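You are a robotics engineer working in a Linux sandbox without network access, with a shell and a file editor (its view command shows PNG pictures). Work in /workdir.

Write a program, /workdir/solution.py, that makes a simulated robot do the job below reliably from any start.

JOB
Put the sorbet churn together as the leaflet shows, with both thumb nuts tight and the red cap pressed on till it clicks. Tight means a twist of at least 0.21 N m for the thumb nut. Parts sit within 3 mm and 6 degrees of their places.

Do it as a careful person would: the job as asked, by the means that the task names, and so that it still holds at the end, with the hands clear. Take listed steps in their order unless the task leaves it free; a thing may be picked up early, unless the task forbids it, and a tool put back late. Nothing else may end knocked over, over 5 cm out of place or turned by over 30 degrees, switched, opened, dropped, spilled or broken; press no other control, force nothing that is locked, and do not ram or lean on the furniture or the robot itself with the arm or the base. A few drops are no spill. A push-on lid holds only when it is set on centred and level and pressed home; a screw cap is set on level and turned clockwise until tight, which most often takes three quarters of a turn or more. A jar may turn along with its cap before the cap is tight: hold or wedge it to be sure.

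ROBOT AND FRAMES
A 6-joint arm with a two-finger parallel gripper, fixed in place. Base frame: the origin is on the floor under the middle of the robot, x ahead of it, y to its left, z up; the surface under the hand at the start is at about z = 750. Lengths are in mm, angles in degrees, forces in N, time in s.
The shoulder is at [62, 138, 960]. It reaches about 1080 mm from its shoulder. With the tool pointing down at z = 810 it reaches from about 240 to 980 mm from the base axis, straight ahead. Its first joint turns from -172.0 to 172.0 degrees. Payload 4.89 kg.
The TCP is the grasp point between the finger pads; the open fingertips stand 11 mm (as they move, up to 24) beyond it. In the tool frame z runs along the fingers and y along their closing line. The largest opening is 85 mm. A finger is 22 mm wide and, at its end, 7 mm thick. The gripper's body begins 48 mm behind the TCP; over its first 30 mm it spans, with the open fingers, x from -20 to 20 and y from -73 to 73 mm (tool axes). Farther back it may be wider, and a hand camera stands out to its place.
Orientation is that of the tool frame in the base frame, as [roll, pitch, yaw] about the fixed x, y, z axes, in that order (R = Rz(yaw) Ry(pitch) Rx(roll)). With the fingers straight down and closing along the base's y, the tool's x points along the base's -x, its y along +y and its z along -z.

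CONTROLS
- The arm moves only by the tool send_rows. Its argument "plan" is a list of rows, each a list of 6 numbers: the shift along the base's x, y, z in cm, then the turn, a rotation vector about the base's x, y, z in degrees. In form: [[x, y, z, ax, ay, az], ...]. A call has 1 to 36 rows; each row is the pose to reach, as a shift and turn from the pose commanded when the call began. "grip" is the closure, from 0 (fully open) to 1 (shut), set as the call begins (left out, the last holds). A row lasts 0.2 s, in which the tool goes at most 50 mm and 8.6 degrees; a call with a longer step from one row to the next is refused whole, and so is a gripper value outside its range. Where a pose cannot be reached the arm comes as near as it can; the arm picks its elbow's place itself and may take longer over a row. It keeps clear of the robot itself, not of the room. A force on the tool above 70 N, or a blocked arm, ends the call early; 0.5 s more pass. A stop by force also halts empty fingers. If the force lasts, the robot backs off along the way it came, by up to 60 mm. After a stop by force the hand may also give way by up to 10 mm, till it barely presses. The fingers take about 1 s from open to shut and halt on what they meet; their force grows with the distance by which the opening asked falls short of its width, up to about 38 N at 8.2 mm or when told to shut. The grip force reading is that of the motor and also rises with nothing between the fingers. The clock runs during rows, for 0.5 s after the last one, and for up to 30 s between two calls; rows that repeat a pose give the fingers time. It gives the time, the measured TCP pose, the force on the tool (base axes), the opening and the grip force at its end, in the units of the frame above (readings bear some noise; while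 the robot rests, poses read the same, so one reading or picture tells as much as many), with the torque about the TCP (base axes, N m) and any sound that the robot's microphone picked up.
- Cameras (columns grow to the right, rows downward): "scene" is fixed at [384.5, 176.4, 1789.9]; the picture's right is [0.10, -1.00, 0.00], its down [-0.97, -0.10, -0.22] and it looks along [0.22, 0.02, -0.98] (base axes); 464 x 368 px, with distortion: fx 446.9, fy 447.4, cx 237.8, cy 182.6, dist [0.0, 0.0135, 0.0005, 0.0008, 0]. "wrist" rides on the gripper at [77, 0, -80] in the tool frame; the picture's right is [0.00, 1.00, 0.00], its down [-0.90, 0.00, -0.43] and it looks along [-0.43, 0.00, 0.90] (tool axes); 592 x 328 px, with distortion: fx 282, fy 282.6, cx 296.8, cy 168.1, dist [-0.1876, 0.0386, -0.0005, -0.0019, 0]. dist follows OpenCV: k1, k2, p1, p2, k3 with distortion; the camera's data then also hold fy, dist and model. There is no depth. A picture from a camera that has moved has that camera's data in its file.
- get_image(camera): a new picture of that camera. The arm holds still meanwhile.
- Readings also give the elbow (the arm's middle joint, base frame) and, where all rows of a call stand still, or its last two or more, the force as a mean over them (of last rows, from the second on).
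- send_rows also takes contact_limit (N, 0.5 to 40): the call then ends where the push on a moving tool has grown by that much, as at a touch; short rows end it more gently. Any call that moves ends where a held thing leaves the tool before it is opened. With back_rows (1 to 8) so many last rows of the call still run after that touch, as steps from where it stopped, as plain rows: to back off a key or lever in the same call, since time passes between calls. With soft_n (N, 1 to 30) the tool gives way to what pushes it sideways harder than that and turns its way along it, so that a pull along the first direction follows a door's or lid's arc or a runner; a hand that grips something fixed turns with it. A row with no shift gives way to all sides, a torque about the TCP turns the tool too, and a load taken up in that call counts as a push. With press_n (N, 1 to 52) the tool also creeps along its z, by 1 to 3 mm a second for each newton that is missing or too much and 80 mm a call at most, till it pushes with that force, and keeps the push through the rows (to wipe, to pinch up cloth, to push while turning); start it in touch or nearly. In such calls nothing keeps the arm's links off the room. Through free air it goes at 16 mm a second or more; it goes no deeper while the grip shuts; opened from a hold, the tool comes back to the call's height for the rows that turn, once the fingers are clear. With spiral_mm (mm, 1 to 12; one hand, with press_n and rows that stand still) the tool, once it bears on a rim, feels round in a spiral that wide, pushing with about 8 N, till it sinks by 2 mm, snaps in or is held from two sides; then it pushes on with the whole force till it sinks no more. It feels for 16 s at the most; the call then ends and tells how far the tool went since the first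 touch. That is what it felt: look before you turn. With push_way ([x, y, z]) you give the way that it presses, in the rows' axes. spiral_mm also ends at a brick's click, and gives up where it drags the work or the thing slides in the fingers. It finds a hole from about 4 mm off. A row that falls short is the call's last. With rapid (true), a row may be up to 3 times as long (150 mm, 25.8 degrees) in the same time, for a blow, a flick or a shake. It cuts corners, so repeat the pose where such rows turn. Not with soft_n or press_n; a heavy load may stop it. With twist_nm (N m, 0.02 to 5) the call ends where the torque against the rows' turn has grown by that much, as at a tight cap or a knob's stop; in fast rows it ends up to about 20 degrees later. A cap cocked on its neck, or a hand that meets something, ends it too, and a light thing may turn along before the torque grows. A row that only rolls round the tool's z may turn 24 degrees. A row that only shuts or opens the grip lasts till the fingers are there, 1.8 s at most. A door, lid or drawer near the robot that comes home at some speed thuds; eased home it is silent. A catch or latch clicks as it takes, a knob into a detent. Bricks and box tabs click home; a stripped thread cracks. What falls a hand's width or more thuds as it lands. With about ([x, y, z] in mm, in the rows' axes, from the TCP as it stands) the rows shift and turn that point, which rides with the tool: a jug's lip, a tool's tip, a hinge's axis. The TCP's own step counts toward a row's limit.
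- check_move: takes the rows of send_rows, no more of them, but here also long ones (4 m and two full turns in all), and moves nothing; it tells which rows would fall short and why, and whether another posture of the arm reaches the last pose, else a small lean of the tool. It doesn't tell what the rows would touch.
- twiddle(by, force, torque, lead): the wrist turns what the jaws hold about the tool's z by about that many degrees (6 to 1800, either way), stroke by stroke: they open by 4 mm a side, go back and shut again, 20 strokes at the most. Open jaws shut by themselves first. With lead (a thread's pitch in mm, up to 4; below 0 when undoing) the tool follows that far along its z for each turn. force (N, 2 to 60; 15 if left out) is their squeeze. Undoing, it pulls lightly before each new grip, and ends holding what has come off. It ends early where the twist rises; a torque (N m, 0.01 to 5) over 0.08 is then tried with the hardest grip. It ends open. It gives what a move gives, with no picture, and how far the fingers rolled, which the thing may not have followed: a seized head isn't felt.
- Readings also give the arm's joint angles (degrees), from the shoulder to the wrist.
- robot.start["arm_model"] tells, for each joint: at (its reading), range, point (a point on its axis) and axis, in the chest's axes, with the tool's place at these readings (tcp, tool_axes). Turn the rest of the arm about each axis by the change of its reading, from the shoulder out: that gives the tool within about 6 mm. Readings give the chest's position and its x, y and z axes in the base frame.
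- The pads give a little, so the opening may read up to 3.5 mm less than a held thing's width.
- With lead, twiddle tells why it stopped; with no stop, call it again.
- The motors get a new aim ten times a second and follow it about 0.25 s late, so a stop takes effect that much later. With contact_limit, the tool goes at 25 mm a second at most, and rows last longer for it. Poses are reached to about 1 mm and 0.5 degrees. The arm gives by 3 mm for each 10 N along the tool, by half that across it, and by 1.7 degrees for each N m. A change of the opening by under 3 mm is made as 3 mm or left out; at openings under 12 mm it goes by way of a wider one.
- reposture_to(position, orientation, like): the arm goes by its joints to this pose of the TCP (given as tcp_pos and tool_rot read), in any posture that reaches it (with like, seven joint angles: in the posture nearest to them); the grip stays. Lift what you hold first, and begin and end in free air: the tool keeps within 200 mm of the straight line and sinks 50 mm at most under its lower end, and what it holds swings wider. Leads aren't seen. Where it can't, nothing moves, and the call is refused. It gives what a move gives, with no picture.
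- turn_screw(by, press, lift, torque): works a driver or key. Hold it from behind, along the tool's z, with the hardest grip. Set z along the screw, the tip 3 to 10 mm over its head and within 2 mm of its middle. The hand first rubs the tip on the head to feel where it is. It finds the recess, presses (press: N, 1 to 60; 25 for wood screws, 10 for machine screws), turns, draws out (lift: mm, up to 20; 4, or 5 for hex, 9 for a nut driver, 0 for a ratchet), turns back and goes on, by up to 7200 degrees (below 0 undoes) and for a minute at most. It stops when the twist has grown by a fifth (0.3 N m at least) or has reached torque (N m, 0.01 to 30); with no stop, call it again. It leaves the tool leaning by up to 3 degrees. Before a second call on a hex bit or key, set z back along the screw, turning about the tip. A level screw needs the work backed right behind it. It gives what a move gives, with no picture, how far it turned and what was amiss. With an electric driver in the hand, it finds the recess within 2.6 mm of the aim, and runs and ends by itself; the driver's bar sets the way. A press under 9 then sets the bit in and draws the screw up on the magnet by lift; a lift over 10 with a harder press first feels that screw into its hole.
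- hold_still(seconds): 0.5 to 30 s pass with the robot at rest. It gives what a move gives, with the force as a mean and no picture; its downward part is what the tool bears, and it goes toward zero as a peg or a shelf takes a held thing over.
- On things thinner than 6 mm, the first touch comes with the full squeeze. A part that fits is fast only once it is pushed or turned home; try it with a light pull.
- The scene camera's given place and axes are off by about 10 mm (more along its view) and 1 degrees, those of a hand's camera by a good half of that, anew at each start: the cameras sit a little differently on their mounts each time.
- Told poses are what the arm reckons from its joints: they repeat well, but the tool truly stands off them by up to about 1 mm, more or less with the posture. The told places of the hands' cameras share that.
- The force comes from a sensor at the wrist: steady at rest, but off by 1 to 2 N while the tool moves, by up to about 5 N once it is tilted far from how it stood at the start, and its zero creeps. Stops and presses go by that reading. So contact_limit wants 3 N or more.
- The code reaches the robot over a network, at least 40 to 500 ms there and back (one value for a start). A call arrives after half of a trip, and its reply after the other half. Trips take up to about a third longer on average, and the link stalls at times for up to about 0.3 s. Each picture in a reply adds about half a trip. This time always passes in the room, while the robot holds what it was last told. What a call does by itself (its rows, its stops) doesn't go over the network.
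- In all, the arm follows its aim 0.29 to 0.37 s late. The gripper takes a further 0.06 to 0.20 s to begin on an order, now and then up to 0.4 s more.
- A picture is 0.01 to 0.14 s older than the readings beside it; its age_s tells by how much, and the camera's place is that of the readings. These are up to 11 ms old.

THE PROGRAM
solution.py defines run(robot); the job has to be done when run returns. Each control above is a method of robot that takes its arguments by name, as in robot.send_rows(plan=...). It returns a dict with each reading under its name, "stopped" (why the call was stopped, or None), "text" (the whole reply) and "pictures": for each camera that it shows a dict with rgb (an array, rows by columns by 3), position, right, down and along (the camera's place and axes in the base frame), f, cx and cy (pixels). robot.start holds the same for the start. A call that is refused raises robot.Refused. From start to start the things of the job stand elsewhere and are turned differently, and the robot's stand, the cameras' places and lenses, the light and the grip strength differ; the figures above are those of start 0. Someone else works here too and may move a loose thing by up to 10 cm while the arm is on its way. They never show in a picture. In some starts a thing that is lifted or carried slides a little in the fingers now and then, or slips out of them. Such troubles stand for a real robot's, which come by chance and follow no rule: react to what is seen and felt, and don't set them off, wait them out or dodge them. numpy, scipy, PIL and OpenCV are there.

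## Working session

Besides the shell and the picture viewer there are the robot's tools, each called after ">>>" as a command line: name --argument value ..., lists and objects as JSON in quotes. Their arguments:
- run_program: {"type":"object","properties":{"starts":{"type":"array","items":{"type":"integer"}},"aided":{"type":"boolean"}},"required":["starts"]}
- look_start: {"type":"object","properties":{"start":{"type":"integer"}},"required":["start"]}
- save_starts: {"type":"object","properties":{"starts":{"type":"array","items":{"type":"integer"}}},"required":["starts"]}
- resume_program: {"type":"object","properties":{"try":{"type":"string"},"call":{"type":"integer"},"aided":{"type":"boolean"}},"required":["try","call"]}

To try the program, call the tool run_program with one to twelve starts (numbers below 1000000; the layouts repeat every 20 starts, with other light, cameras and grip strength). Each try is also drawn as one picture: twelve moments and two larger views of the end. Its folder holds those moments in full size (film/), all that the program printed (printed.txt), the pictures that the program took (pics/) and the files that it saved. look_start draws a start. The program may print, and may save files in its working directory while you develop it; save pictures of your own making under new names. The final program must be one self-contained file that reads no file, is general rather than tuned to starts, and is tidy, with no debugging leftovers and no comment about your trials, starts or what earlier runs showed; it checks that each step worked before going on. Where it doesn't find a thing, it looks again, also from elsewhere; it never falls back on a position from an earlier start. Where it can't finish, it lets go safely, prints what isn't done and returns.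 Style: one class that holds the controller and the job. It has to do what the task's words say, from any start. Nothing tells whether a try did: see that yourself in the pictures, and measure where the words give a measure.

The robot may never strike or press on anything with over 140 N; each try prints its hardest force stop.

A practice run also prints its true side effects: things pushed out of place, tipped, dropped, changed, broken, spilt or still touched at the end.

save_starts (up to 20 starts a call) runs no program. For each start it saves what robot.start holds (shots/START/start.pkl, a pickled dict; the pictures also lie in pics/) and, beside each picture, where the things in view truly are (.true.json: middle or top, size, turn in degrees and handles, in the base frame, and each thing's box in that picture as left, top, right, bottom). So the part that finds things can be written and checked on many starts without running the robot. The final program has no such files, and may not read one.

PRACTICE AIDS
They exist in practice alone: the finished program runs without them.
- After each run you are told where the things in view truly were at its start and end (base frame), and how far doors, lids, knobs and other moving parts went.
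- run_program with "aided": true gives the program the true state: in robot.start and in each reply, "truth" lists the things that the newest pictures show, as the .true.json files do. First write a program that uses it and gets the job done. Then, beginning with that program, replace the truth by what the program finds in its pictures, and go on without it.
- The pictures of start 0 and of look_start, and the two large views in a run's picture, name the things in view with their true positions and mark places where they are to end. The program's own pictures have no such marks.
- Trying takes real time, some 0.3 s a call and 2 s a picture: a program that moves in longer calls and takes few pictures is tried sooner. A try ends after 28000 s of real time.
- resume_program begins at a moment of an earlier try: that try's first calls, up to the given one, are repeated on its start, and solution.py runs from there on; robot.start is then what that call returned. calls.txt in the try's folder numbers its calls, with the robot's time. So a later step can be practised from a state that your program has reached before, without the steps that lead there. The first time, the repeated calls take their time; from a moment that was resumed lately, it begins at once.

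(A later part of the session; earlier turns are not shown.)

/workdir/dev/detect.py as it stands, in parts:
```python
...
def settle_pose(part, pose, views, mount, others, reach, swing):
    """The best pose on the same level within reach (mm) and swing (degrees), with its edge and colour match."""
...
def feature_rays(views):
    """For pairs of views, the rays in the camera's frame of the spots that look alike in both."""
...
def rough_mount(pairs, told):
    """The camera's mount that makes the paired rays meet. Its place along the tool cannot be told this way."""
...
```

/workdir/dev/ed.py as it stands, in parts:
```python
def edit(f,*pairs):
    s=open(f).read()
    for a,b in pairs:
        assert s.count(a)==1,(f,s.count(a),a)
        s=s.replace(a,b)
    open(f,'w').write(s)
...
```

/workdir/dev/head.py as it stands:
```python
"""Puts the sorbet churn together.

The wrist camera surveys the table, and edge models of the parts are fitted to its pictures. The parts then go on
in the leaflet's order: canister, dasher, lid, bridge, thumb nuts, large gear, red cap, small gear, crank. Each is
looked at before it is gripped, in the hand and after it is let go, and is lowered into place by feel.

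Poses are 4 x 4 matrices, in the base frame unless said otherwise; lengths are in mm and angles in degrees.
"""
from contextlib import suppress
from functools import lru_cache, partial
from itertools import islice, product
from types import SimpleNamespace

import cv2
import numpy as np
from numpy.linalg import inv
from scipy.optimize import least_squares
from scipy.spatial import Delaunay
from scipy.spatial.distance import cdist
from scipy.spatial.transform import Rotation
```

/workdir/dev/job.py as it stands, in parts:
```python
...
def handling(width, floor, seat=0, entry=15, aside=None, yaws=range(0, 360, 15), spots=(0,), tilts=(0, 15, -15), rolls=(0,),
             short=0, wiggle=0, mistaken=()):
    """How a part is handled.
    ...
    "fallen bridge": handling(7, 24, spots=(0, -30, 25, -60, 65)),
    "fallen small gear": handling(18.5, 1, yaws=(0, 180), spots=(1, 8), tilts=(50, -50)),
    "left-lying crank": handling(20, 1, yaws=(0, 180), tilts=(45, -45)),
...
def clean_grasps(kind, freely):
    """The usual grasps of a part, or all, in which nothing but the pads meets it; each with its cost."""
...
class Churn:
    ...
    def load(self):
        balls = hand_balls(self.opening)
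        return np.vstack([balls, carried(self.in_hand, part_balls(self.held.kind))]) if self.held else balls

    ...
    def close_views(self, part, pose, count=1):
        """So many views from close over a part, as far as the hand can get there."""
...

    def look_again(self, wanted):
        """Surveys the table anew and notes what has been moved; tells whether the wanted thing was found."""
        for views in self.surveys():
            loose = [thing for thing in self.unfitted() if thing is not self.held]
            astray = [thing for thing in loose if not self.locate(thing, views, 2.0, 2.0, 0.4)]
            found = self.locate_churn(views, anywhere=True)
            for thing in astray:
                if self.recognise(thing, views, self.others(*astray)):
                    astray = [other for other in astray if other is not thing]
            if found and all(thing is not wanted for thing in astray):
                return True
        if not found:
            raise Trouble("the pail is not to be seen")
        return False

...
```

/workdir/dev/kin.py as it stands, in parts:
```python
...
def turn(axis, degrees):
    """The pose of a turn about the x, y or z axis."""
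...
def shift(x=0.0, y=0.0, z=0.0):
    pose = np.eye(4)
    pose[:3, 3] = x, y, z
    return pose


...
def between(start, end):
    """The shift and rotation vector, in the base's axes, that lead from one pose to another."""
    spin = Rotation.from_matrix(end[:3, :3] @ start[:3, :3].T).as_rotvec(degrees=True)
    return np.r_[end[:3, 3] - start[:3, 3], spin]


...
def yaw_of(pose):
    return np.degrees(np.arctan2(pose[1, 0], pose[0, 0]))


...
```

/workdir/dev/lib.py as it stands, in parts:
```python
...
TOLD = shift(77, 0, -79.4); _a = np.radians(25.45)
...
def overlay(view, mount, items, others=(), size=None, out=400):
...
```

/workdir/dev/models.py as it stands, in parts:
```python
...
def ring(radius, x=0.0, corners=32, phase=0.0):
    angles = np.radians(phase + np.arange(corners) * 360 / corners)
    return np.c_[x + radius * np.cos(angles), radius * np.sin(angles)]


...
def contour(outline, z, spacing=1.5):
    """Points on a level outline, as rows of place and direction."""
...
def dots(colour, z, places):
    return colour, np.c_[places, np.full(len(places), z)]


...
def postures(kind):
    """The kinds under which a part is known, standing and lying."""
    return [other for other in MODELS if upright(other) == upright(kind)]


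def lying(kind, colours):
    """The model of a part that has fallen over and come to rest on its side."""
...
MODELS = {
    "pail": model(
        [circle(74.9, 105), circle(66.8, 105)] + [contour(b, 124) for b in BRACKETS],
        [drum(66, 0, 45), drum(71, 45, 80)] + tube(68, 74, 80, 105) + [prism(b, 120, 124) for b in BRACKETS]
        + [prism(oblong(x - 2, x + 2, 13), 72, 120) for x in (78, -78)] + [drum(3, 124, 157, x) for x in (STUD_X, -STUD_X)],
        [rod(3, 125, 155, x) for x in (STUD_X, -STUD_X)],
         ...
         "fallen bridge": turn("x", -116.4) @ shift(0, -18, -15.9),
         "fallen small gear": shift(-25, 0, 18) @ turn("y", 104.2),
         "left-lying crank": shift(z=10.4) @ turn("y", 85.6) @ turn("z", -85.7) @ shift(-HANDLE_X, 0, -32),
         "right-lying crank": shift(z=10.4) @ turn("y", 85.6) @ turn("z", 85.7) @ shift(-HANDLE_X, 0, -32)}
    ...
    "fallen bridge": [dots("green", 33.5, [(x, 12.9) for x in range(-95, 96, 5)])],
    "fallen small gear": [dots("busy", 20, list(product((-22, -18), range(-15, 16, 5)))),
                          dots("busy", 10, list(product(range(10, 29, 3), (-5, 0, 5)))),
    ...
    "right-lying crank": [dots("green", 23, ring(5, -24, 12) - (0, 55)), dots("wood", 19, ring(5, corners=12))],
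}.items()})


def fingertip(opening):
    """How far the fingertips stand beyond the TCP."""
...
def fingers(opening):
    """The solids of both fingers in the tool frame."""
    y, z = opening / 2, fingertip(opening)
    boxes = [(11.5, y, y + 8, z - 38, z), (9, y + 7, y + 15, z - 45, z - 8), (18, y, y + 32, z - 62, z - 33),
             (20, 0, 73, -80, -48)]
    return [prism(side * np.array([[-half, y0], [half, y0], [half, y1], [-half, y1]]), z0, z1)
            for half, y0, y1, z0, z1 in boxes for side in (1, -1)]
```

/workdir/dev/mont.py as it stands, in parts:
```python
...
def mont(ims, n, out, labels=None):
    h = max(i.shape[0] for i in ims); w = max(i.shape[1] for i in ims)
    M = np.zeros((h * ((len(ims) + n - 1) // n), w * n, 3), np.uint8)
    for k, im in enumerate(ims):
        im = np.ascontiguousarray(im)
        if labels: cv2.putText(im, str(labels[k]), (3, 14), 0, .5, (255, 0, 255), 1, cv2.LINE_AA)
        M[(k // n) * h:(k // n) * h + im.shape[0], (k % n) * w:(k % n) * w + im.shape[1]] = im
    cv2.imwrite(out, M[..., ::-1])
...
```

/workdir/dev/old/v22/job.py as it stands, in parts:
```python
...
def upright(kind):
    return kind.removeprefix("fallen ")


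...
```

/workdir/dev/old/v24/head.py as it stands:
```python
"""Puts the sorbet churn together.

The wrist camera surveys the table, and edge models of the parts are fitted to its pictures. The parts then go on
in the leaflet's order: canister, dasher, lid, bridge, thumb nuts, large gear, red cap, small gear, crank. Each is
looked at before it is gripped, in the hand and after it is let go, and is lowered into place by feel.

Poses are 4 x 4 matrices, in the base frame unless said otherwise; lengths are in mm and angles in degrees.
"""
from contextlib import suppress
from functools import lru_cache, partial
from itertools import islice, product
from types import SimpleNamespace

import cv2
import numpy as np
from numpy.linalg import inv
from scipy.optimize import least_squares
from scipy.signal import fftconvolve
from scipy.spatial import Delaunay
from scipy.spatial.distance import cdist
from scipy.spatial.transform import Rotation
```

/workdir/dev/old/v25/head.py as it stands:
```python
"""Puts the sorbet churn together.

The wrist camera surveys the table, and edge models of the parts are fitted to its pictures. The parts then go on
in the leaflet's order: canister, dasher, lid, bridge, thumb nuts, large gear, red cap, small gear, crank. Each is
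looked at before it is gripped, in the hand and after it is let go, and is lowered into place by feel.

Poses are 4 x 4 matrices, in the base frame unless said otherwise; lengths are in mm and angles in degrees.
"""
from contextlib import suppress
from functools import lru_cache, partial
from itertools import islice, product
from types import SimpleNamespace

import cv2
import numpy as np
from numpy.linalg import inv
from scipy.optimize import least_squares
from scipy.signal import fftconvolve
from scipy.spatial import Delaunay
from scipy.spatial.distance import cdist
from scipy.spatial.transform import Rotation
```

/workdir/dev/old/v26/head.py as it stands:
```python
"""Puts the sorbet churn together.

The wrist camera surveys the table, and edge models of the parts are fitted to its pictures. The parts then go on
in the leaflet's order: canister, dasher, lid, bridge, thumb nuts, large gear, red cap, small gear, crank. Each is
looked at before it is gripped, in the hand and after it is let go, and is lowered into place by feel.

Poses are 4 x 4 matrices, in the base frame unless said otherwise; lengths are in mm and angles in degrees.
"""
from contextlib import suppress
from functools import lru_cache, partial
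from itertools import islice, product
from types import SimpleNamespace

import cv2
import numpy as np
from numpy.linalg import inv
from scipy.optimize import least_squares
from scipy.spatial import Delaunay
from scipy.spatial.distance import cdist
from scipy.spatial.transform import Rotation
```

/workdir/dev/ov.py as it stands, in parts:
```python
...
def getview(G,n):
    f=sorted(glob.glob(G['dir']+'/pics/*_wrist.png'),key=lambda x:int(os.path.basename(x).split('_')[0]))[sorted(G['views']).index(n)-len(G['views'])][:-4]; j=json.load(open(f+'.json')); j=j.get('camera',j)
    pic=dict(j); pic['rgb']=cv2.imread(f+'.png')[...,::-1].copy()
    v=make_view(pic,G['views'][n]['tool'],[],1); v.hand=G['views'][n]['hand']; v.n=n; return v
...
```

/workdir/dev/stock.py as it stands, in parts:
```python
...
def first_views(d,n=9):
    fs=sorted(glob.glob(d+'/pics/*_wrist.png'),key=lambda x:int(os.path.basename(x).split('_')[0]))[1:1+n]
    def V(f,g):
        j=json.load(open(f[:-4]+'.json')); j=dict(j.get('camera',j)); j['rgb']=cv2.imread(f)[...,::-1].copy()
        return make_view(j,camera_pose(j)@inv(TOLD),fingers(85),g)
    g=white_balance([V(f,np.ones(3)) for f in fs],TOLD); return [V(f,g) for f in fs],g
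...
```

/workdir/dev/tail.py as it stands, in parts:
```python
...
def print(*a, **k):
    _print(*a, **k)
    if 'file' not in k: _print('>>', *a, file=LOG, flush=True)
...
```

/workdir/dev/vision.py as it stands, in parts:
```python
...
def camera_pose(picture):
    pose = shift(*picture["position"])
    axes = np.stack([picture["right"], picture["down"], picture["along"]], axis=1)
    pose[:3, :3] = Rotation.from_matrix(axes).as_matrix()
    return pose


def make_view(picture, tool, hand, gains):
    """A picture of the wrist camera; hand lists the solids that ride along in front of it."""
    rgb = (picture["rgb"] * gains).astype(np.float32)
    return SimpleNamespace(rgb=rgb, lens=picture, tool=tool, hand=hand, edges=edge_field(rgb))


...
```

```bash
cd /workdir/dev; sed -n 420,470p job.py | head -30; cat build.sh mkres.py; cat tail*.py 2>/dev/null | head -120; ls
```

```text
        if abs(self.reading["grip_width"] - spec.width) > 3:
            self.let_go(thing)
            raise Setback(f"the fingers missed the {thing.kind}")
        self.held, self.in_hand, self.held_width = thing, inv(self.tool) @ thing.pose, spec.width
        self.in_hand[1, 3] = inv(grasp)[1, 3]
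        self.locate_held(self.look(), (1, 0.3, 0, 0, 0, 3))
        if thing.pose[2, 3] > TABLE_Z + 5:
            self.draw_out()
        else:
            self.glide(raised(self.aim, 20), 5)
        return True

    def let_go(self, thing):
        self.held = None
        self.set_opening(HANDLING[thing.kind].opening)
        self.glide(backed(self.aim, 45), 6)

    def free_spots(self, thing, kind):
        """Yields places among the things' first ones where a part can rest and be gripped with ease, nearest first."""
        spec, others = HANDLING[kind], self.others(thing)
        balls, hand = part_balls(kind), hand_balls(spec.opening)
        grasp = grasp_pose(spec, spec.spots[0], spec.yaws[0], spec.tilts[0])
        grid = np.mgrid[450:850:25, -200:700:25].reshape(2, -1).T
        for margin, (x, y) in product((16, 7), sorted(grid, key=lambda spot: np.linalg.norm(spot - thing.pose[:2, 3]))):
            for yaw in sorted(range(-150, 181, 30), key=abs):
                spot = shift(x, y, TABLE_Z) @ turn("z", yaw_of(thing.pose) + yaw)
                if (self.work_area.find_simplex(apply(spot, balls[:, :3])[:, :2]).min() >= 0
                        and all(gap(carried(raised(spot, height), balls), others) > margin for height in (0, 40, 80, 120))
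                        and any(clearance(spot @ grasp @ turn("z", half), hand, others) > margin - 4 for half in (0, 180))):
                    yield spot
#!/bin/bash
cd /workdir/dev
{ cat head.py; for f in kin models vision detect plan job; do echo; echo; cat $f.py; done; [ "$1" = final ] || { cat tail.py; [ -n "$1" ] && cat $1; }; } > ../solution.py
python3 -m py_compile ../solution.py && wc -l ../solution.py
# mkres.py RUN CALL KIND [LAST]: experiment that rebuilds the state and goes on with KIND (not held)
from ov import *
run,call,kind=sys.argv[1],int(sys.argv[2]),sys.argv[3]; last=sys.argv[4] if len(sys.argv)>4 else None
G=load(run); Fs=[F for F in G['fits'] if max(F['views'])<=call and F['names']==[kind] and len(F['others'])>=10]; F=Fs[-1]
things=[(k,p.tolist()) for k,p in F['others']]+[(kind,F['poses'][0].tolist())]
area=np.vstack([apply(p,MODELS[k].solids[0].corners)[:,:2] for k,p in truth(int(run.split('start')[1]))+[o for o in F['others'] if o[0]=='leaflet']])
open('x7.py','w').write(f'''

def assemble(self):
    self.mount = np.array({F['mount'].tolist()}); self.told_mount = inv(self.aim) @ camera_pose(self.robot.get_image(camera="wrist")["pictures"]["wrist"])
    self.things = [SimpleNamespace(kind=k, pose=np.array(p)) for k, p in {things}]
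    self.work_area = Delaunay(np.array({area.round().tolist()}))
    self.built = self.named("pail") + [t for t in self.things if t.pose[2, 3] > TABLE_Z + 5]
    one = {{t.kind: t for t in self.things}}
    steps = [(one["canister"], one["pail"]), (one["dasher"], one["pail"]), (one["lid"], one["dasher"]), (one["bridge"], one["pail"])] + [(n, one["pail"], x) for n, x in zip(self.named("nut"), (STUD_X, -STUD_X))] + [(one["large gear"], one["dasher"]), (one["cap"], one["dasher"]), (one["small gear"], one["bridge"], PIN_X), (one["crank"], one["small gear"])]
    self.look_again(one[{kind!r}])
    for s in steps:
        if all(s[0] is not b for b in self.built):
            self.fit_part(*s)
            if s[0].kind == {last!r}: raise Trouble("test over")
Churn.assemble = assemble
_init = Churn.__init__
def init(self, robot):
    if "wrist" not in robot.start.get("pictures", {{}}): robot.start["pictures"] = robot.get_image(camera="wrist")["pictures"]
    _init(self, robot)
Churn.__init__ = init
''')


# ---- dev tail ----
import pickle, time, traceback, sys
LOG = open('log.txt', 'w'); VIEWS = []; FITS = []
def _f(p): return ' '.join(f'{v:.1f}' for v in np.r_[p[:3, 3], Rotation.from_matrix(p[:3, :3]).as_euler('xyz', degrees=True)])
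def _v(a, n=1): return ','.join(f'{v:.{n}f}' for v in a)
def L(*a): print(*a, file=LOG, flush=True)
class Proxy:
    def __init__(s, r): s.r = r; s.start = r.start; s.Refused = r.Refused; s.n = 0; s.job = None; s.texts = []
    def __getattr__(s, name):
        def call(**kw):
            out = getattr(s.r, name)(**kw); s.n += 1
            s.texts.append((s.n, name, kw, {k: v for k, v in out.items() if k != 'pictures'}))
            if name != 'get_image':
                o = {k: (round(v, 2) if isinstance(v, float) else v) for k, v in kw.items() if k != 'plan'}
                pl = f"{len(kw['plan'])}r[{_v(np.array(kw['plan'][-1]) * [10, 10, 10, 1, 1, 1])}]" if 'plan' in kw else name
                extra = ' | '.join(l for l in out['text'].split('\n') if l.split(':')[0] not in ('time', 'tcp_pos', 'tool_rot', 'ft_force', 'ft_torque', 'grip_width', 'grip_force', 'joint angles', 'elbow', 'chest position', 'chest axes'))
                L(f"#{s.n} t{out.get('time')} {pl} {o or ''} p={_v(out['tcp_pos'])} r={_v(out['tool_rot'])} F={_v(out['ft_force'])} T={_v(out['ft_torque'], 2)} w={out['grip_width']} {extra}")
            return out
        return call
def _name(part): return next((k for k, m in MODELS.items() if m is part), 'whole')
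_make_view, _fit = make_view, fit
def make_view(picture, tool, opening, gains):
    v = _make_view(picture, tool, opening, gains); v.n = PROXY.n; VIEWS.append(SimpleNamespace(n=v.n, tool=v.tool, hand=v.hand))
    L(f'view {v.n} cam-in-tool {_f(inv(tool) @ camera_pose(picture))}'); return v
def fit(items, views, mount, others=(), mount_spread=(0,) * 6):
    out = _fit(items, views, mount, others, mount_spread)
    FITS.append(dict(names=[_name(i[0]) for i in items], parts=[i[0] if _name(i[0]) == 'whole' else None for i in items], before=[i[1] for i in items], poses=out[0], mount=out[1], shares=out[2], views=[v.n for v in views], others=list(others), hands=[v.hand for v in views[-1:]]))
    if len(items) == 1 and not any(mount_spread): L(f"fit{len(FITS) - 1} {_name(items[0][0])} v{[v.n for v in views][-3:]} {_f(out[0][0])} d={_v(between(items[0][1], out[0][0]))} s={out[2][0]:.2f}")
    else: L(f"fit{len(FITS) - 1} mount {_f(out[1])} s={_v(out[2], 2)}")
    return out
_print = print
def print(*a, **k):
    _print(*a, **k)
    if 'file' not in k: _print('>>', *a, file=LOG, flush=True)
def _trace(name):
    f = getattr(Churn, name)
    def g(self, *a, **k):
        L('==', name, *[x.kind for x in a if hasattr(x, 'kind')]); return f(self, *a, **k)
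    setattr(Churn, name, g)
for _n in ('pick', 'fit_part', 'insert', 'calibrate', 'screw', 'look_again', 'set_down', 'let_go', 'bring', 'press', 'check_seated', 'leave', 'square_up', 'draw_out', 'stand_up', 'close_views', 'look_at_seat'):
    if hasattr(Churn, _n): _trace(_n)
_ho = Churn.height_over
def height_over(self, goal):
    if sys._getframe(1).f_code.co_name == 'feel_way_in' and getattr(self, '_last', None) != PROXY.n and self.reading['stopped']: self._last = PROXY.n; L('HEIGHT', self.held.kind, _v(between(goal, self.tool @ self.in_hand)))
    return _ho(self, goal)
Churn.height_over = height_over
_lh = Churn.locate_held
def locate_held(self, *a):
    b = self.in_hand; r = _lh(self, *a)
    if r: L('SLID', round(r, 1), self.held.kind, _f(inv(b) @ self.in_hand))
    return r
Churn.locate_held = locate_held
_run = run
def run(robot):
    global PROXY
    PROXY = Proxy(robot)
    try: _run(PROXY)
    except Exception: L(traceback.format_exc()); _print('CRASH', traceback.format_exc()[-600:])
    import resource; L('RSS', resource.getrusage(resource.RUSAGE_SELF).ru_maxrss // 1024, 'cpu', round(time.process_time()))
    pickle.dump(dict(views={v.n: dict(tool=v.tool, hand=v.hand) for v in VIEWS}, fits=FITS, texts=PROXY.texts), open('log.pkl', 'wb'))
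arm2.py
base.py
build.sh
bundle.py
colours.pkl
detect.py
e.py
e100.py
e90.py
e91.py
e92.py
e93.py
e94.py
e95.py
e96.py
e97.py
e98.py
e99.py
ed.py
good.pkl
head.py
job.py
k.py
kin.py
layouts.pkl
layouts.py
lg
lib.py
m12.npy
m7.npy
mk8.py
mkres.py
models.py
mont.py
o1.txt
o2.txt
old
ov.py
plan.py
stock.py
t1.py
t10.py
t11.py
t12.py
t13.py
t14.py
t15.py
t16.py
t17.py
t18.py
t19.py
t2.py
t20.py
t21.py
t22.py
t23.py
t24.py
t25.py
t26.py
t27.py
t28.py
t29.py
t3.py
t30.py
t31.py
t32.py
t33.py
t34.py
t35.py
t36.py
t37.py
t38.py
t39.py
t4.py
t40.py
t41.py
t42.py
t43.py
t5.py
t50.py
t51.pkl
t51.py
t52.py
t53.pkl
t53.py
t54.pkl
t54.py
t55.py
t56.py
t57.py
t58.py
t59.py
t6.py
t60.py
t61.py
t62.py
t63.py
t64.out
t64.py
t64_0.pkl
t64_1.pkl
t65.py
t66.py
t67.py
t67_0.pkl
t67_1.pkl
t7.py
t8.py
t9.py
tail.py
tri.py
unused.py
vision.py
x1.py
x2.py
x3.py
x4.py
x5.py
x6.py
x7.py
x8.py
x9.py
```

```bash
cd /workdir/runs/054_start423/pics; python3 - <<'E'
import json,glob,numpy as np,cv2
tiles=[]
fs=sorted(glob.glob('*_wrist.json'))
P=np.array([600,137,759.])
sel=[]
for f in fs:
    d=json.load(open(f))
    if int(f[:3])<330: continue
    pos=np.array(d['position']); R=np.array([d['right'],d['down'],d['along']])
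    q=R@(P-pos)
    if q[2]>0 and np.linalg.norm(q)<260: sel.append((f,q,d))
print([(f,round(np.linalg.norm(q))) for f,q,d in sel])
for f,q,d in sel[:12]:
    im=cv2.imread(f.replace('.json','.png'))
    u=int(d['f']*q[0]/q[2]+d['cx']); v=int(d['f']*q[1]/q[2]+d['cy'])
    im=cv2.copyMakeBorder(im,80,80,80,80,cv2.BORDER_CONSTANT)
    t=cv2.resize(im[v+80-40:v+80+40,u+80-40:u+80+40],(320,320),interpolation=cv2.INTER_CUBIC)
    cv2.putText(t,f[:3],(5,20),0,0.7,(0,255,255),2); tiles.append(t)
while len(tiles)%4: tiles.append(tiles[0]*0)
cv2.imwrite('/workdir/dev/cap423.png',np.vstack([np.hstack(tiles[i:i+4]) for i in range(0,len(tiles),4)]))
E
```

```text
[('342_wrist.json', 254), ('350_wrist.json', 231), ('375_wrist.json', 231), ('377_wrist.json', 163), ('407_wrist.json', 231), ('409_wrist.json', 162), ('432_wrist.json', 231), ('434_wrist.json', 162), ('456_wrist.json', 231), ('458_wrist.json', 163), ('493_wrist.json', 231), ('495_wrist.json', 163), ('517_wrist.json', 231), ('519_wrist.json', 163), ('549_wrist.json', 231), ('551_wrist.json', 163)]
```

View /workdir/dev/cap423.png

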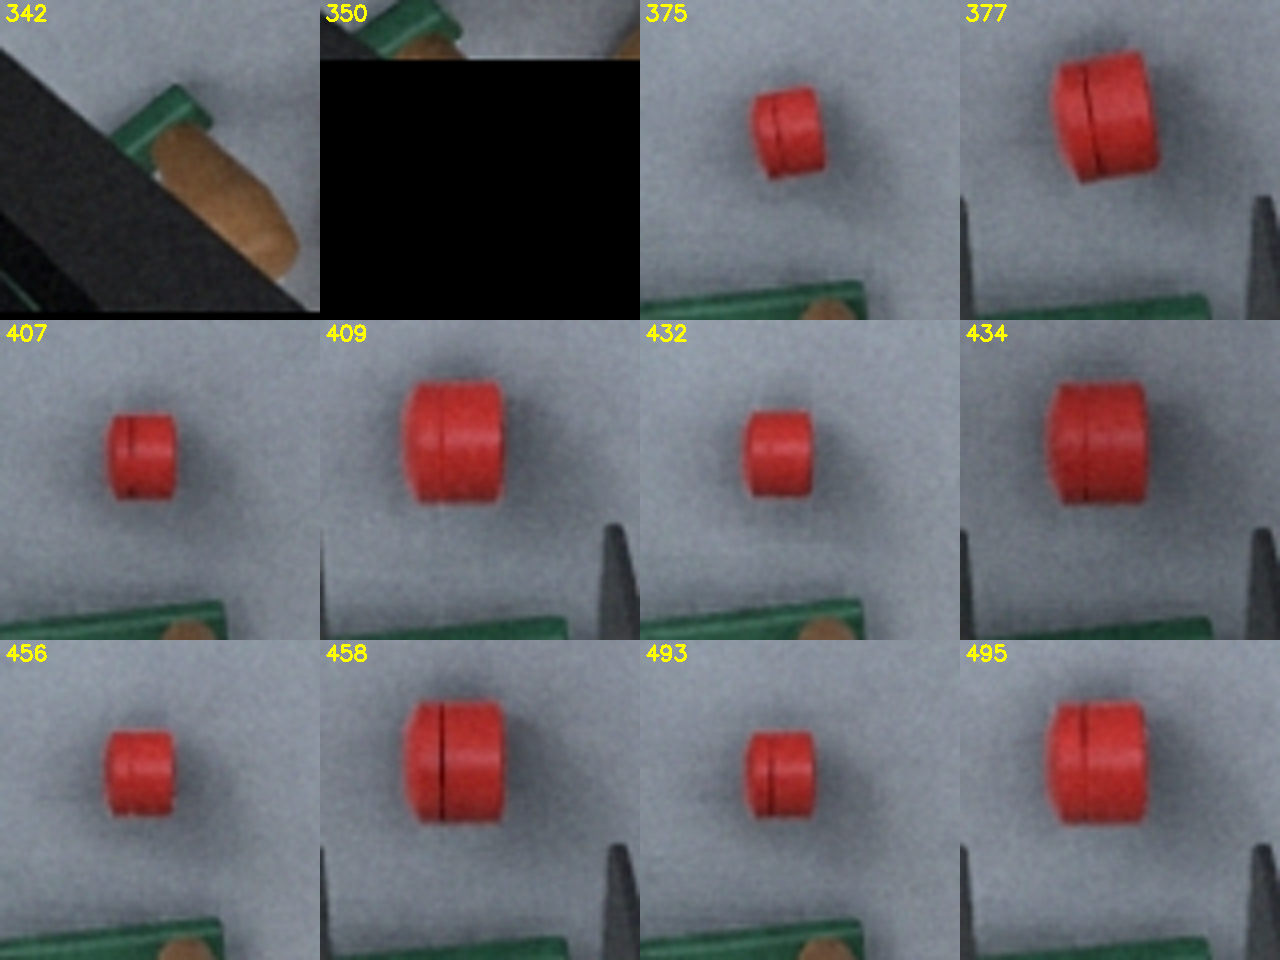

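```bash
cd /workdir/runs; python3 - <<'E'
import glob,re,collections,os
seen={}
for f in sorted(glob.glob('*/printed.txt')):
    t=open(f).read()
    run=f.split('/')[0]
    ev=re.findall(r'the ([a-z\- ]+) has slipped out',t)
    if ev:
        end=[l for l in t.splitlines() if l.startswith(('Not done','The churn','CRASH'))]
        print(run,ev,(end[-1][:70] if end else '-'))
E
ls | wc -l; cat ../dev/ov.py | head -80; cat ../dev/stock.py
```

```text
016_start16 ['canister'] Not done: a nut does not come tight. Not fitted: large gear, crank, ca
016_start8 ['lid'] The churn is put together.
018_start23 ['bridge'] -
018_start24 ['canister'] The churn is put together.
018_start26 ['canister'] The churn is put together.
019_start43 ['lid'] The churn is put together.
019_start54 ['canister', 'dasher', 'lid', 'bridge'] The churn is put together.
020_start38 ['bridge'] The churn is put together.
020_start40 ['lid'] The churn is put together.
025_start60 ['bridge', 'bridge'] Not done: the bridge is not to be seen. Not fitted: bridge, large gear
025_start64 ['canister'] The churn is put together.
025_start65 ['canister'] Not done: the canister is not to be seen. Not fitted: bridge, lid, lar
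026_start3 ['fallen dasher'] Not done: the fallen dasher has slipped out of the fingers. Not fitted
029_start78 ['dasher', 'large gear'] The churn is put together.
030_start80 ['lid', 'large gear', 'small gear'] The churn is put together.
030_start81 ['large gear', 'large gear'] The churn is put together.
030_start83 ['bridge', 'nut'] The churn is put together.
031_start85 ['small gear'] The churn is put together.
031_start87 ['canister', 'canister'] Not done: the canister is not to be seen. Not fitted: bridge, lid, lar
031_start88 ['small gear'] Not done: the small gear is not to be seen. Not fitted: crank, small g
031_start89 ['dasher'] Not done: the fallen dasher cannot be gripped where it stands. Not fit
031_start92 ['canister'] The churn is put together.
031_start93 ['bridge', 'small gear'] The churn is put together.
031_start94 ['dasher', 'nut', 'large gear'] The churn is put together.
040_start100 ['large gear', 'large gear'] The churn is put together.
040_start101 ['crank'] Not done: the crank is not to be seen. Not fitted: crank.
040_start105 ['crank'] The churn is put together.
042_start112 ['small gear'] The churn is put together.
042_start115 ['large gear'] The churn is put together.
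042_start119 ['nut'] The churn is put together.
043_start205 ['canister'] The churn is put together.
043_start206 ['small gear'] Not done: the small gear is not to be seen. Not fitted: crank, small g
043_start207 ['small gear'] The churn is put together.
043_start211 ['lid', 'nut'] The churn is put together.
050_start317 ['dasher'] The churn is put together.
050_start318 ['small gear', 'small gear', 'small gear'] The churn is put together.
050_start320 ['bridge', 'nut', 'large gear'] The churn is put together.
050_start324 ['large gear'] The churn is put together.
053_start415 ['dasher'] The churn is put together.
053_start416 ['bridge'] The churn is put together.
053_start418 ['canister', 'nut'] The churn is put together.
054_start423 ['cap'] Not done: the cap could not be fitted. Not fitted: crank, cap, small g
187
from lib import *
import re
def load(run):
    d=sorted(glob.glob(f'{D}/../runs/{run}*/log.pkl'))[-1][:-8]; G=pickle.load(open(d+'/log.pkl','rb')); G['dir']=d; return G
def getview(G,n):
    f=sorted(glob.glob(G['dir']+'/pics/*_wrist.png'),key=lambda x:int(os.path.basename(x).split('_')[0]))[sorted(G['views']).index(n)-len(G['views'])][:-4]; j=json.load(open(f+'.json')); j=j.get('camera',j)
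    pic=dict(j); pic['rgb']=cv2.imread(f+'.png')[...,::-1].copy()
    v=make_view(pic,G['views'][n]['tool'],[],1); v.hand=G['views'][n]['hand']; v.n=n; return v
def show(G,k,full=False,out=420,size=None):
    F=G['fits'][k]; v=getview(G,F['views'][-1]); v.hand=F['hands'][0]
    items=[(p or n,q) for n,p,q in zip(F['names'],F['parts'],F['poses'])]
    return overlay(v,F['mount'],items,[o for o in F['others'] if not any(np.allclose(o[1],b) for b in F['before'])],size=size,out=out)
if __name__=='__main__':
    G=load(sys.argv[1]); ims=[]
    for a in sys.argv[2:]:
        if a[0]=='v': ims.append(getview(G,int(a[1:])).rgb[::-1,::-1].astype(np.uint8))
        else: ims.append(show(G,int(a),out=500))
    mont(ims,2 if len(ims) in (2,4) or sys.argv[2][0]=='v' else 3,f'{D}/../pics/a.png')
from lib import *
def first_views(d,n=9):
    fs=sorted(glob.glob(d+'/pics/*_wrist.png'),key=lambda x:int(os.path.basename(x).split('_')[0]))[1:1+n]
    def V(f,g):
        j=json.load(open(f[:-4]+'.json')); j=dict(j.get('camera',j)); j['rgb']=cv2.imread(f)[...,::-1].copy()
        return make_view(j,camera_pose(j)@inv(TOLD),fingers(85),g)
    g=white_balance([V(f,np.ones(3)) for f in fs],TOLD); return [V(f,g) for f in fs],g
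def mount_of(d):
    l=[x for x in open(d+'/log.txt') if ' mount ' in x][3].split(); v=[float(x) for x in l[2:8]]
    m=shift(*v[:3]); m[:3,:3]=Rotation.from_euler('xyz',v[3:],degrees=True).as_matrix(); return m
```

```bash
cd /workdir/dev; cat lib.py | head -60; cat ed.py; python3 - <<'E'
import re
s=open('models.py').read()
s=s.replace('''         "fallen small gear": shift(-25, 0, 18) @ turn("y", 104.2),
''','''         "fallen cap": shift(-7, 0, 9) @ turn("y", 90),
         "fallen small gear": shift(-25, 0, 18) @ turn("y", 104.2),
''')
s=s.replace('''    "fallen small gear": [dots("busy", 20''','''    "fallen cap": [dots("red", 16, list(product((-4, 0, 3), (-4, 0, 4))))],
    "fallen small gear": [dots("busy", 20''')
s=s.replace('''}.items()})
''','''}.items()})
DOME = contour(ring(21, -14, 180), 9)
MODELS["fallen cap"].edges = np.vstack([MODELS["fallen cap"].edges, DOME[DOME[:, 0] > 5.2]])
''')
open('models.py','w').write(s)
E
cat > t70.py <<'E'
from lib import *
from stock import first_views
d='/workdir/runs/054_start423'
vs,g=first_views(d)
def V(n):
    f=f'{d}/pics/{n}_wrist.png'; j=json.load(open(f[:-4]+'.json')); j=dict(j.get('camera',j)); j['rgb']=cv2.imread(f)[...,::-1].copy()
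    return make_view(j,camera_pose(j)@inv(TOLD),fingers(32),g)
mount=rough_mount(feature_rays(vs),TOLD)
ims=[]
for ns in ([377],[409],[458],[407,409]):
    views=[V(n) for n in ns]; P=shift(600,137,750)
    res=[(kind,yaw)+settle_pose(MODELS[kind],P@turn('z',yaw),views,mount,[],8.,15.) for kind in ('cap','fallen cap') for yaw in range(0,max(1,MODELS[kind].symmetry),30)]
    res.sort(key=lambda r:-r[3])
    print(ns,[(r[0],round(yaw_of(r[2])),round(r[3],2)) for r in res[:5]],[round(r[3],2) for r in res if r[0]=='cap'],res[0][2][:2,3].round(1))
    ims.append(overlay(views[-1],mount,[(res[0][0],res[0][2])],[],out=400))
mont(ims,4,f'{D}/../pics/a.png')
E
python3 t70.py
```

```text
import os, sys, json, glob, time, pickle
D = os.path.dirname(os.path.abspath(__file__))
for f in ('head', 'kin', 'models', 'vision', 'detect', 'plan', 'job'):
    if os.path.exists(f'{D}/{f}.py'): exec(compile(open(f'{D}/{f}.py').read(), f'{D}/{f}.py', 'exec'))
from mont import mont, up
from tri import loadpics
NAMES = {'churn pail': 'pail', 'churn canister': 'canister', 'churn dasher': 'dasher', 'canister lid': 'lid', 'gear bridge': 'bridge', 'thumb nut': 'nut', 'shaft cap': 'cap', 'churn crank': 'crank', 'large gear': 'large gear', 'small gear': 'small gear', 'leaflet': 'leaflet'}
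TOLD = shift(77, 0, -79.4); _a = np.radians(25.45)
TOLD[:3, :3] = np.array([[0, 1, 0], [-np.cos(_a), 0, -np.sin(_a)], [-np.sin(_a), 0, np.cos(_a)]]).T
def truth(start):
    seen = {}
    for c in ('scene', 'wrist'):
        for t in json.load(open(f'{D}/../shots/{start % 20}/pics/000_{c}.true.json'))['things']:
            seen[(t['name'], tuple(t['centre']))] = t
    return [(NAMES[t['name']], tpose(t)) for t in seen.values()]
def tpose(t):
    p = shift(*t['centre'][:2], t['foot_top_z'][0]) @ turn('z', t['yaw'])
    return p @ shift(-26.5) if t['name'] == 'churn crank' else p
def overlay(view, mount, items, others=(), size=None, out=400):
    px = []
    for name, pose in items:
        pts, _ = visible_edges(MODELS[name] if isinstance(name, str) else name, pose, view, mount, others)
        px.append(project(view.lens, apply(inv(view.tool @ mount) @ pose, pts)))
    px = np.vstack(px)
    c = (px.min(0) + px.max(0)) / 2 if len(px) else np.array([296, 164]); size = size or (max(np.ptp(px, axis=0)) + 24 if len(px) else 300)
    s = out / size; M = np.array([[-s, 0, out / 2 + s * c[0]], [0, -s, out / 2 + s * c[1]]])
    im = cv2.warpAffine(view.rgb, M, (out, out), flags=cv2.INTER_CUBIC).clip(0, 255).astype(np.uint8)
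    for q in px @ M[:, :2].T + M[:, 2]: cv2.circle(im, (int(q[0] * 16), int(q[1] * 16)), 14, (255, 0, 255), -1, cv2.LINE_AA, 4)
    return im
def fmt(p):
    return np.r_[p[:3, 3], Rotation.from_matrix(p[:3, :3]).as_euler('xyz', degrees=True)].round(2)
np.set_printoptions(suppress=True, linewidth=200)
def edit(f,*pairs):
    s=open(f).read()
    for a,b in pairs:
        assert s.count(a)==1,(f,s.count(a),a)
        s=s.replace(a,b)
    open(f,'w').write(s)
def block(f,start,end,new):
    s=open(f).read(); assert s.count(start)==1,(f,start); i=s.index(start); j=s.index(end,i+1)
    open(f,'w').write(s[:i]+new+s[j:])
[377] [('fallen cap', -49, np.float64(0.62)), ('fallen cap', -51, np.float64(0.61)), ('fallen cap', -149, np.float64(0.33)), ('fallen cap', -124, np.float64(0.32)), ('fallen cap', 109, np.float64(0.32))] [np.float64(0.3)] [597.6 136.3]
[409] [('fallen cap', -60, np.float64(0.61)), ('fallen cap', -65, np.float64(0.58)), ('fallen cap', -57, np.float64(0.54)), ('fallen cap', 108, np.float64(0.37)), ('fallen cap', 119, np.float64(0.36))] [np.float64(0.33)] [599.1 135.2]
[458] [('fallen cap', -60, np.float64(0.61)), ('fallen cap', -64, np.float64(0.6)), ('fallen cap', -57, np.float64(0.55)), ('fallen cap', 108, np.float64(0.38)), ('fallen cap', -162, np.float64(0.38))] [np.float64(0.29)] [599.1 135.4]
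[407, 409] [('fallen cap', -58, np.float64(0.7)), ('fallen cap', -60, np.float64(0.68)), ('fallen cap', -62, np.float64(0.66)), ('fallen cap', 127, np.float64(0.46)), ('fallen cap', 110, np.float64(0.44))] [np.float64(0.37)] [599.2 135.4]
```

View /workdir/pics/a.png

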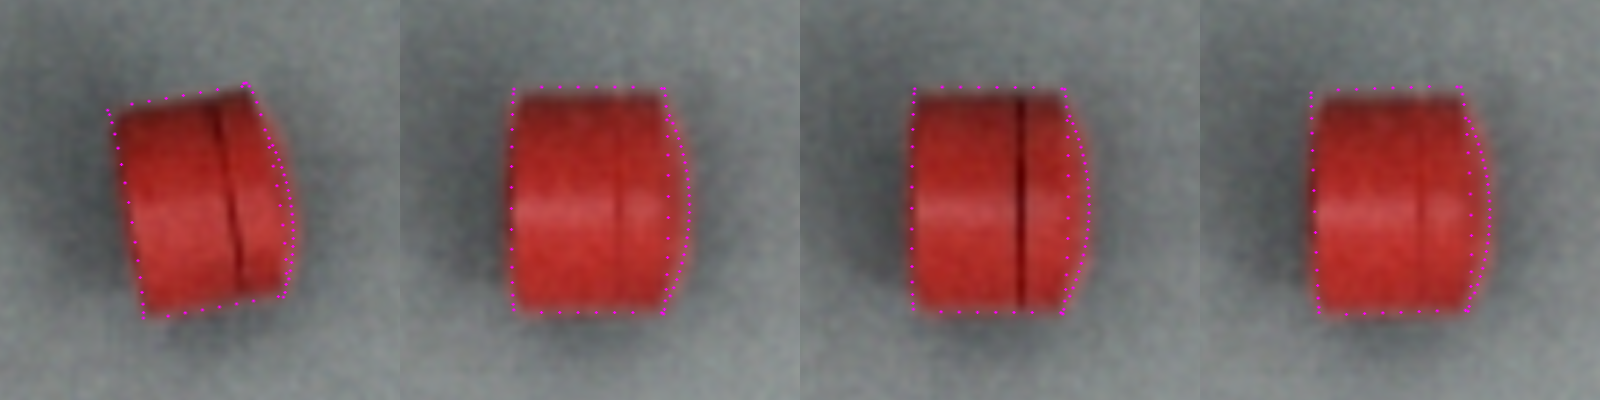

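```bash
cd /workdir/dev; python3 - <<'E'
from ed import *
edit('job.py',
('''    "fallen small gear": handling(''','''    "fallen cap": handling(17.7, 1, yaws=(0, 180), spots=(4,), tilts=(50, -50)),
    "fallen small gear": handling('''),
('''    def look_again(self, wanted):''','''    def inspect(self, thing):
        """Tells from close by how a small part rests on the table; from afar it looks the same standing and lying."""
        views, others = self.close_views(MODELS[thing.kind], thing.pose, 3), self.others(thing)
        matches = [(kind, *settle_pose(MODELS[kind], thing.pose @ turn("z", yaw), views, self.mount, others, 7.0, 15.0))
                   for kind in postures(thing.kind) for yaw in range(0, max(MODELS[kind].symmetry, 1), 30)]
        kind, pose, share, _ = max(matches, key=lambda match: match[2])
        if share > 0.3:
            thing.kind, thing.pose = kind, pose

    def look_again(self, wanted):'''),
('''            if found and all(thing is not wanted for thing in astray):
                return True
''','''            if found and all(thing is not wanted for thing in astray):
                if upright(wanted.kind) == "cap" and not self.held:
                    self.inspect(wanted)
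                return True
'''))
E
cat > t71.py <<'E'
from ov import *
print([(np.round(between(np.eye(4),g),1),c) for g,c in clean_grasps('fallen cap',False)])
runs=sorted(glob.glob('/workdir/runs/0[45]*/log.pkl'))
for r in runs[::2][:22]:
    G=load(r.split('/')[-2])
    Fs=[F for F in G['fits'] if F['names']==['cap'] and abs(F['poses'][0][2,3]-750)<0.5 and len(F['views'])==2 and len(F['others'])>=10]
    if not Fs: continue
    F=Fs[-1]; views=[getview(G,n) for n in F['views']]
    res=[(kind,)+settle_pose(MODELS[kind],F['poses'][0]@turn('z',yaw),views,F['mount'],F['others'],7.,15.) for kind in ('cap','fallen cap') for yaw in range(0,max(1,MODELS[kind].symmetry),30)]
    print(r.split('/')[-2],round(res[0][2],2),round(max(x[2] for x in res[1:]),2))
E
time python3 t71.py
```

```text
[(array([  17. ,    0. ,   25.5,   -0. , -130. ,   -0. ]), 15.2), (array([ -9. ,   0. ,  25.5,   0. , 130. ,   0. ]), 25.2), (array([ -9. ,   0. ,  25.5, 163.1,  -0. ,  76.1]), 15.2), (array([  17. ,   -0. ,   25.5, -163.1,    0. ,   76.1]), 25.2)]
040_start100 0.81 0.43
040_start102 0.82 0.49
040_start104 0.82 0.45
040_start106 0.77 0.4
040_start108 0.8 0.45
040_start110 0.84 0.47
042_start113 0.84 0.45
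042_start115 0.84 0.46
042_start117 0.77 0.44
042_start119 0.83 0.52
042_start121 0.85 0.48
042_start123 0.8 0.41
052_start319 0.8 0.44
real	0m19.422s
user	0m19.468s
sys	0m0.116s
```

```bash
cd /workdir/dev; ./build.sh
```

```text
1644 ../solution.py
```

>>> run_program --starts '[423]'

```text
start 423: the program ran to its end; ended at 1213 s after 447 calls; force stops 0; side effects: none; picture: runs/055_start423/film.png
truly, at the start (base frame, mm): churn pail middle [681.0, 290.0, 828.0], turned -176.0 degrees; churn canister middle [816.0, 518.0, 800.0], turned 178.0 degrees; churn dasher middle [663.0, 551.0, 825.0], turned -122.0 degrees; canister lid middle [545.0, 508.0, 762.0], turned 163.0 degrees; gear bridge middle [514.0, 293.0, 773.0], turned -84.0 degrees; large gear middle [746.0, 137.0, 760.0], turned -86.0 degrees; small gear middle [592.0, 14.0, 778.0], turned 120.0 degrees; churn crank middle [650.0, 144.0, 772.0], turned 127.0 degrees; thumb nut middle [534.0, 75.0, 758.0], turned 177.0 degrees; thumb nut middle [658.0, 23.0, 758.0], turned -91.0 degrees; shaft cap middle [483.0, 32.0, 757.0], turned 117.0 degrees
truly, at the end (base frame, mm): churn pail middle [681.0, 290.0, 828.0], turned -176.0 degrees; churn canister middle [682.0, 291.0, 814.0], turned -85.0 degrees; canister lid middle [681.0, 291.0, 869.0], turned 149.0 degrees; gear bridge middle [682.0, 291.0, 898.0], turned -176.0 degrees; large gear middle [681.0, 291.0, 901.0], turned -86.0 degrees; small gear middle [637.0, 288.0, 919.0], turned 96.0 degrees; churn crank middle [610.0, 285.0, 949.0], turned -174.0 degrees; thumb nut middle [594.0, 284.0, 899.0], turned 176.0 degrees; thumb nut middle [769.0, 297.0, 899.0], turned -96.0 degrees; shaft cap middle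 [681.0, 291.0, 918.0], turned 152.0 degrees
Trying again: the lid is not where it was.
Trying again: the cap has slid in the fingers.
The churn is put together.
```

```bash
cd /workdir/dev; grep -n "== pick cap\|== fit_part cap\|== let_go cap" ../runs/055_start423/log.txt; n=$(awk '/== pick cap/{f=1} f&&/^view/{c++; if(c==2){print $2; exit}}' ../runs/055_start423/log.txt); echo $n; python3 mkres.py 055_start423 $n "cap" cap; ./build.sh x7.py; sed -n 285,312p ../runs/054_start423/calls.txt | tr '\n' ';'
```

```text
618:== fit_part cap dasher
619:== pick cap
655:== let_go cap
705:== pick cap
749:== let_go cap
313
1664 ../solution.py
285 896.9 s send_rows;286 899.6 s send_rows;287 901.2 s send_rows;288 902.4 s send_rows;289 905.0 s send_rows;290 907.0 s send_rows;291 908.1 s send_rows;292 909.5 s send_rows;293 909.6 s get_image;294 912.1 s send_rows;295 913.3 s send_rows;296 917.1 s send_rows;297 917.2 s get_image;298 918.9 s send_rows;299 919.0 s get_image;300 920.4 s send_rows;301 921.8 s send_rows;302 923.2 s send_rows;303 927.4 s send_rows;304 929.0 s send_rows;305 930.2 s send_rows;306 930.3 s get_image;307 932.5 s send_rows;308 935.7 s send_rows;309 938.9 s send_rows;310 939.0 s get_image;311 942.3 s send_rows;312 942.4 s get_image;
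```

>>> resume_program --try "054_start423" --call 309

```text
start 423: the program ran to its end; ended at 1052 s after 53 calls; force stops 0; side effects: none; picture: runs/056_start423/film.png
truly, at the start (base frame, mm): churn pail middle [681.0, 290.0, 828.0], turned -176.0 degrees; churn canister middle [816.0, 518.0, 800.0], turned 178.0 degrees; churn dasher middle [663.0, 551.0, 825.0], turned -122.0 degrees; canister lid middle [545.0, 508.0, 762.0], turned 163.0 degrees; gear bridge middle [514.0, 293.0, 773.0], turned -84.0 degrees; large gear middle [746.0, 137.0, 760.0], turned -86.0 degrees; small gear middle [592.0, 14.0, 778.0], turned 120.0 degrees; churn crank middle [650.0, 144.0, 772.0], turned 127.0 degrees; thumb nut middle [534.0, 75.0, 758.0], turned 177.0 degrees; thumb nut middle [658.0, 23.0, 758.0], turned -91.0 degrees; shaft cap middle [483.0, 32.0, 757.0], turned 117.0 degrees
truly, at the end (base frame, mm): churn pail middle [681.0, 290.0, 828.0], turned -176.0 degrees; churn canister middle [681.0, 291.0, 814.0], turned -85.0 degrees; churn dasher middle [681.0, 292.0, 843.0], turned -178.0 degrees; canister lid middle [681.0, 292.0, 869.0], turned 150.0 degrees; gear bridge middle [681.0, 291.0, 898.0], turned -176.0 degrees; large gear middle [681.0, 292.0, 901.0], turned -86.0 degrees; small gear middle [592.0, 14.0, 778.0], turned 120.0 degrees; churn crank middle [650.0, 144.0, 772.0], turned 127.0 degrees; thumb nut middle [594.0, 284.0, 899.0], turned 175.0 degrees; thumb nut middle [769.0, 297.0, 899.0], turned -95.0 degrees; shaft cap middle [600.0, 125.0, 759.0], turned 125.0 degrees
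Not done: there is no room to put the fallen cap down. Not fitted: crank, small gear, cap.
```

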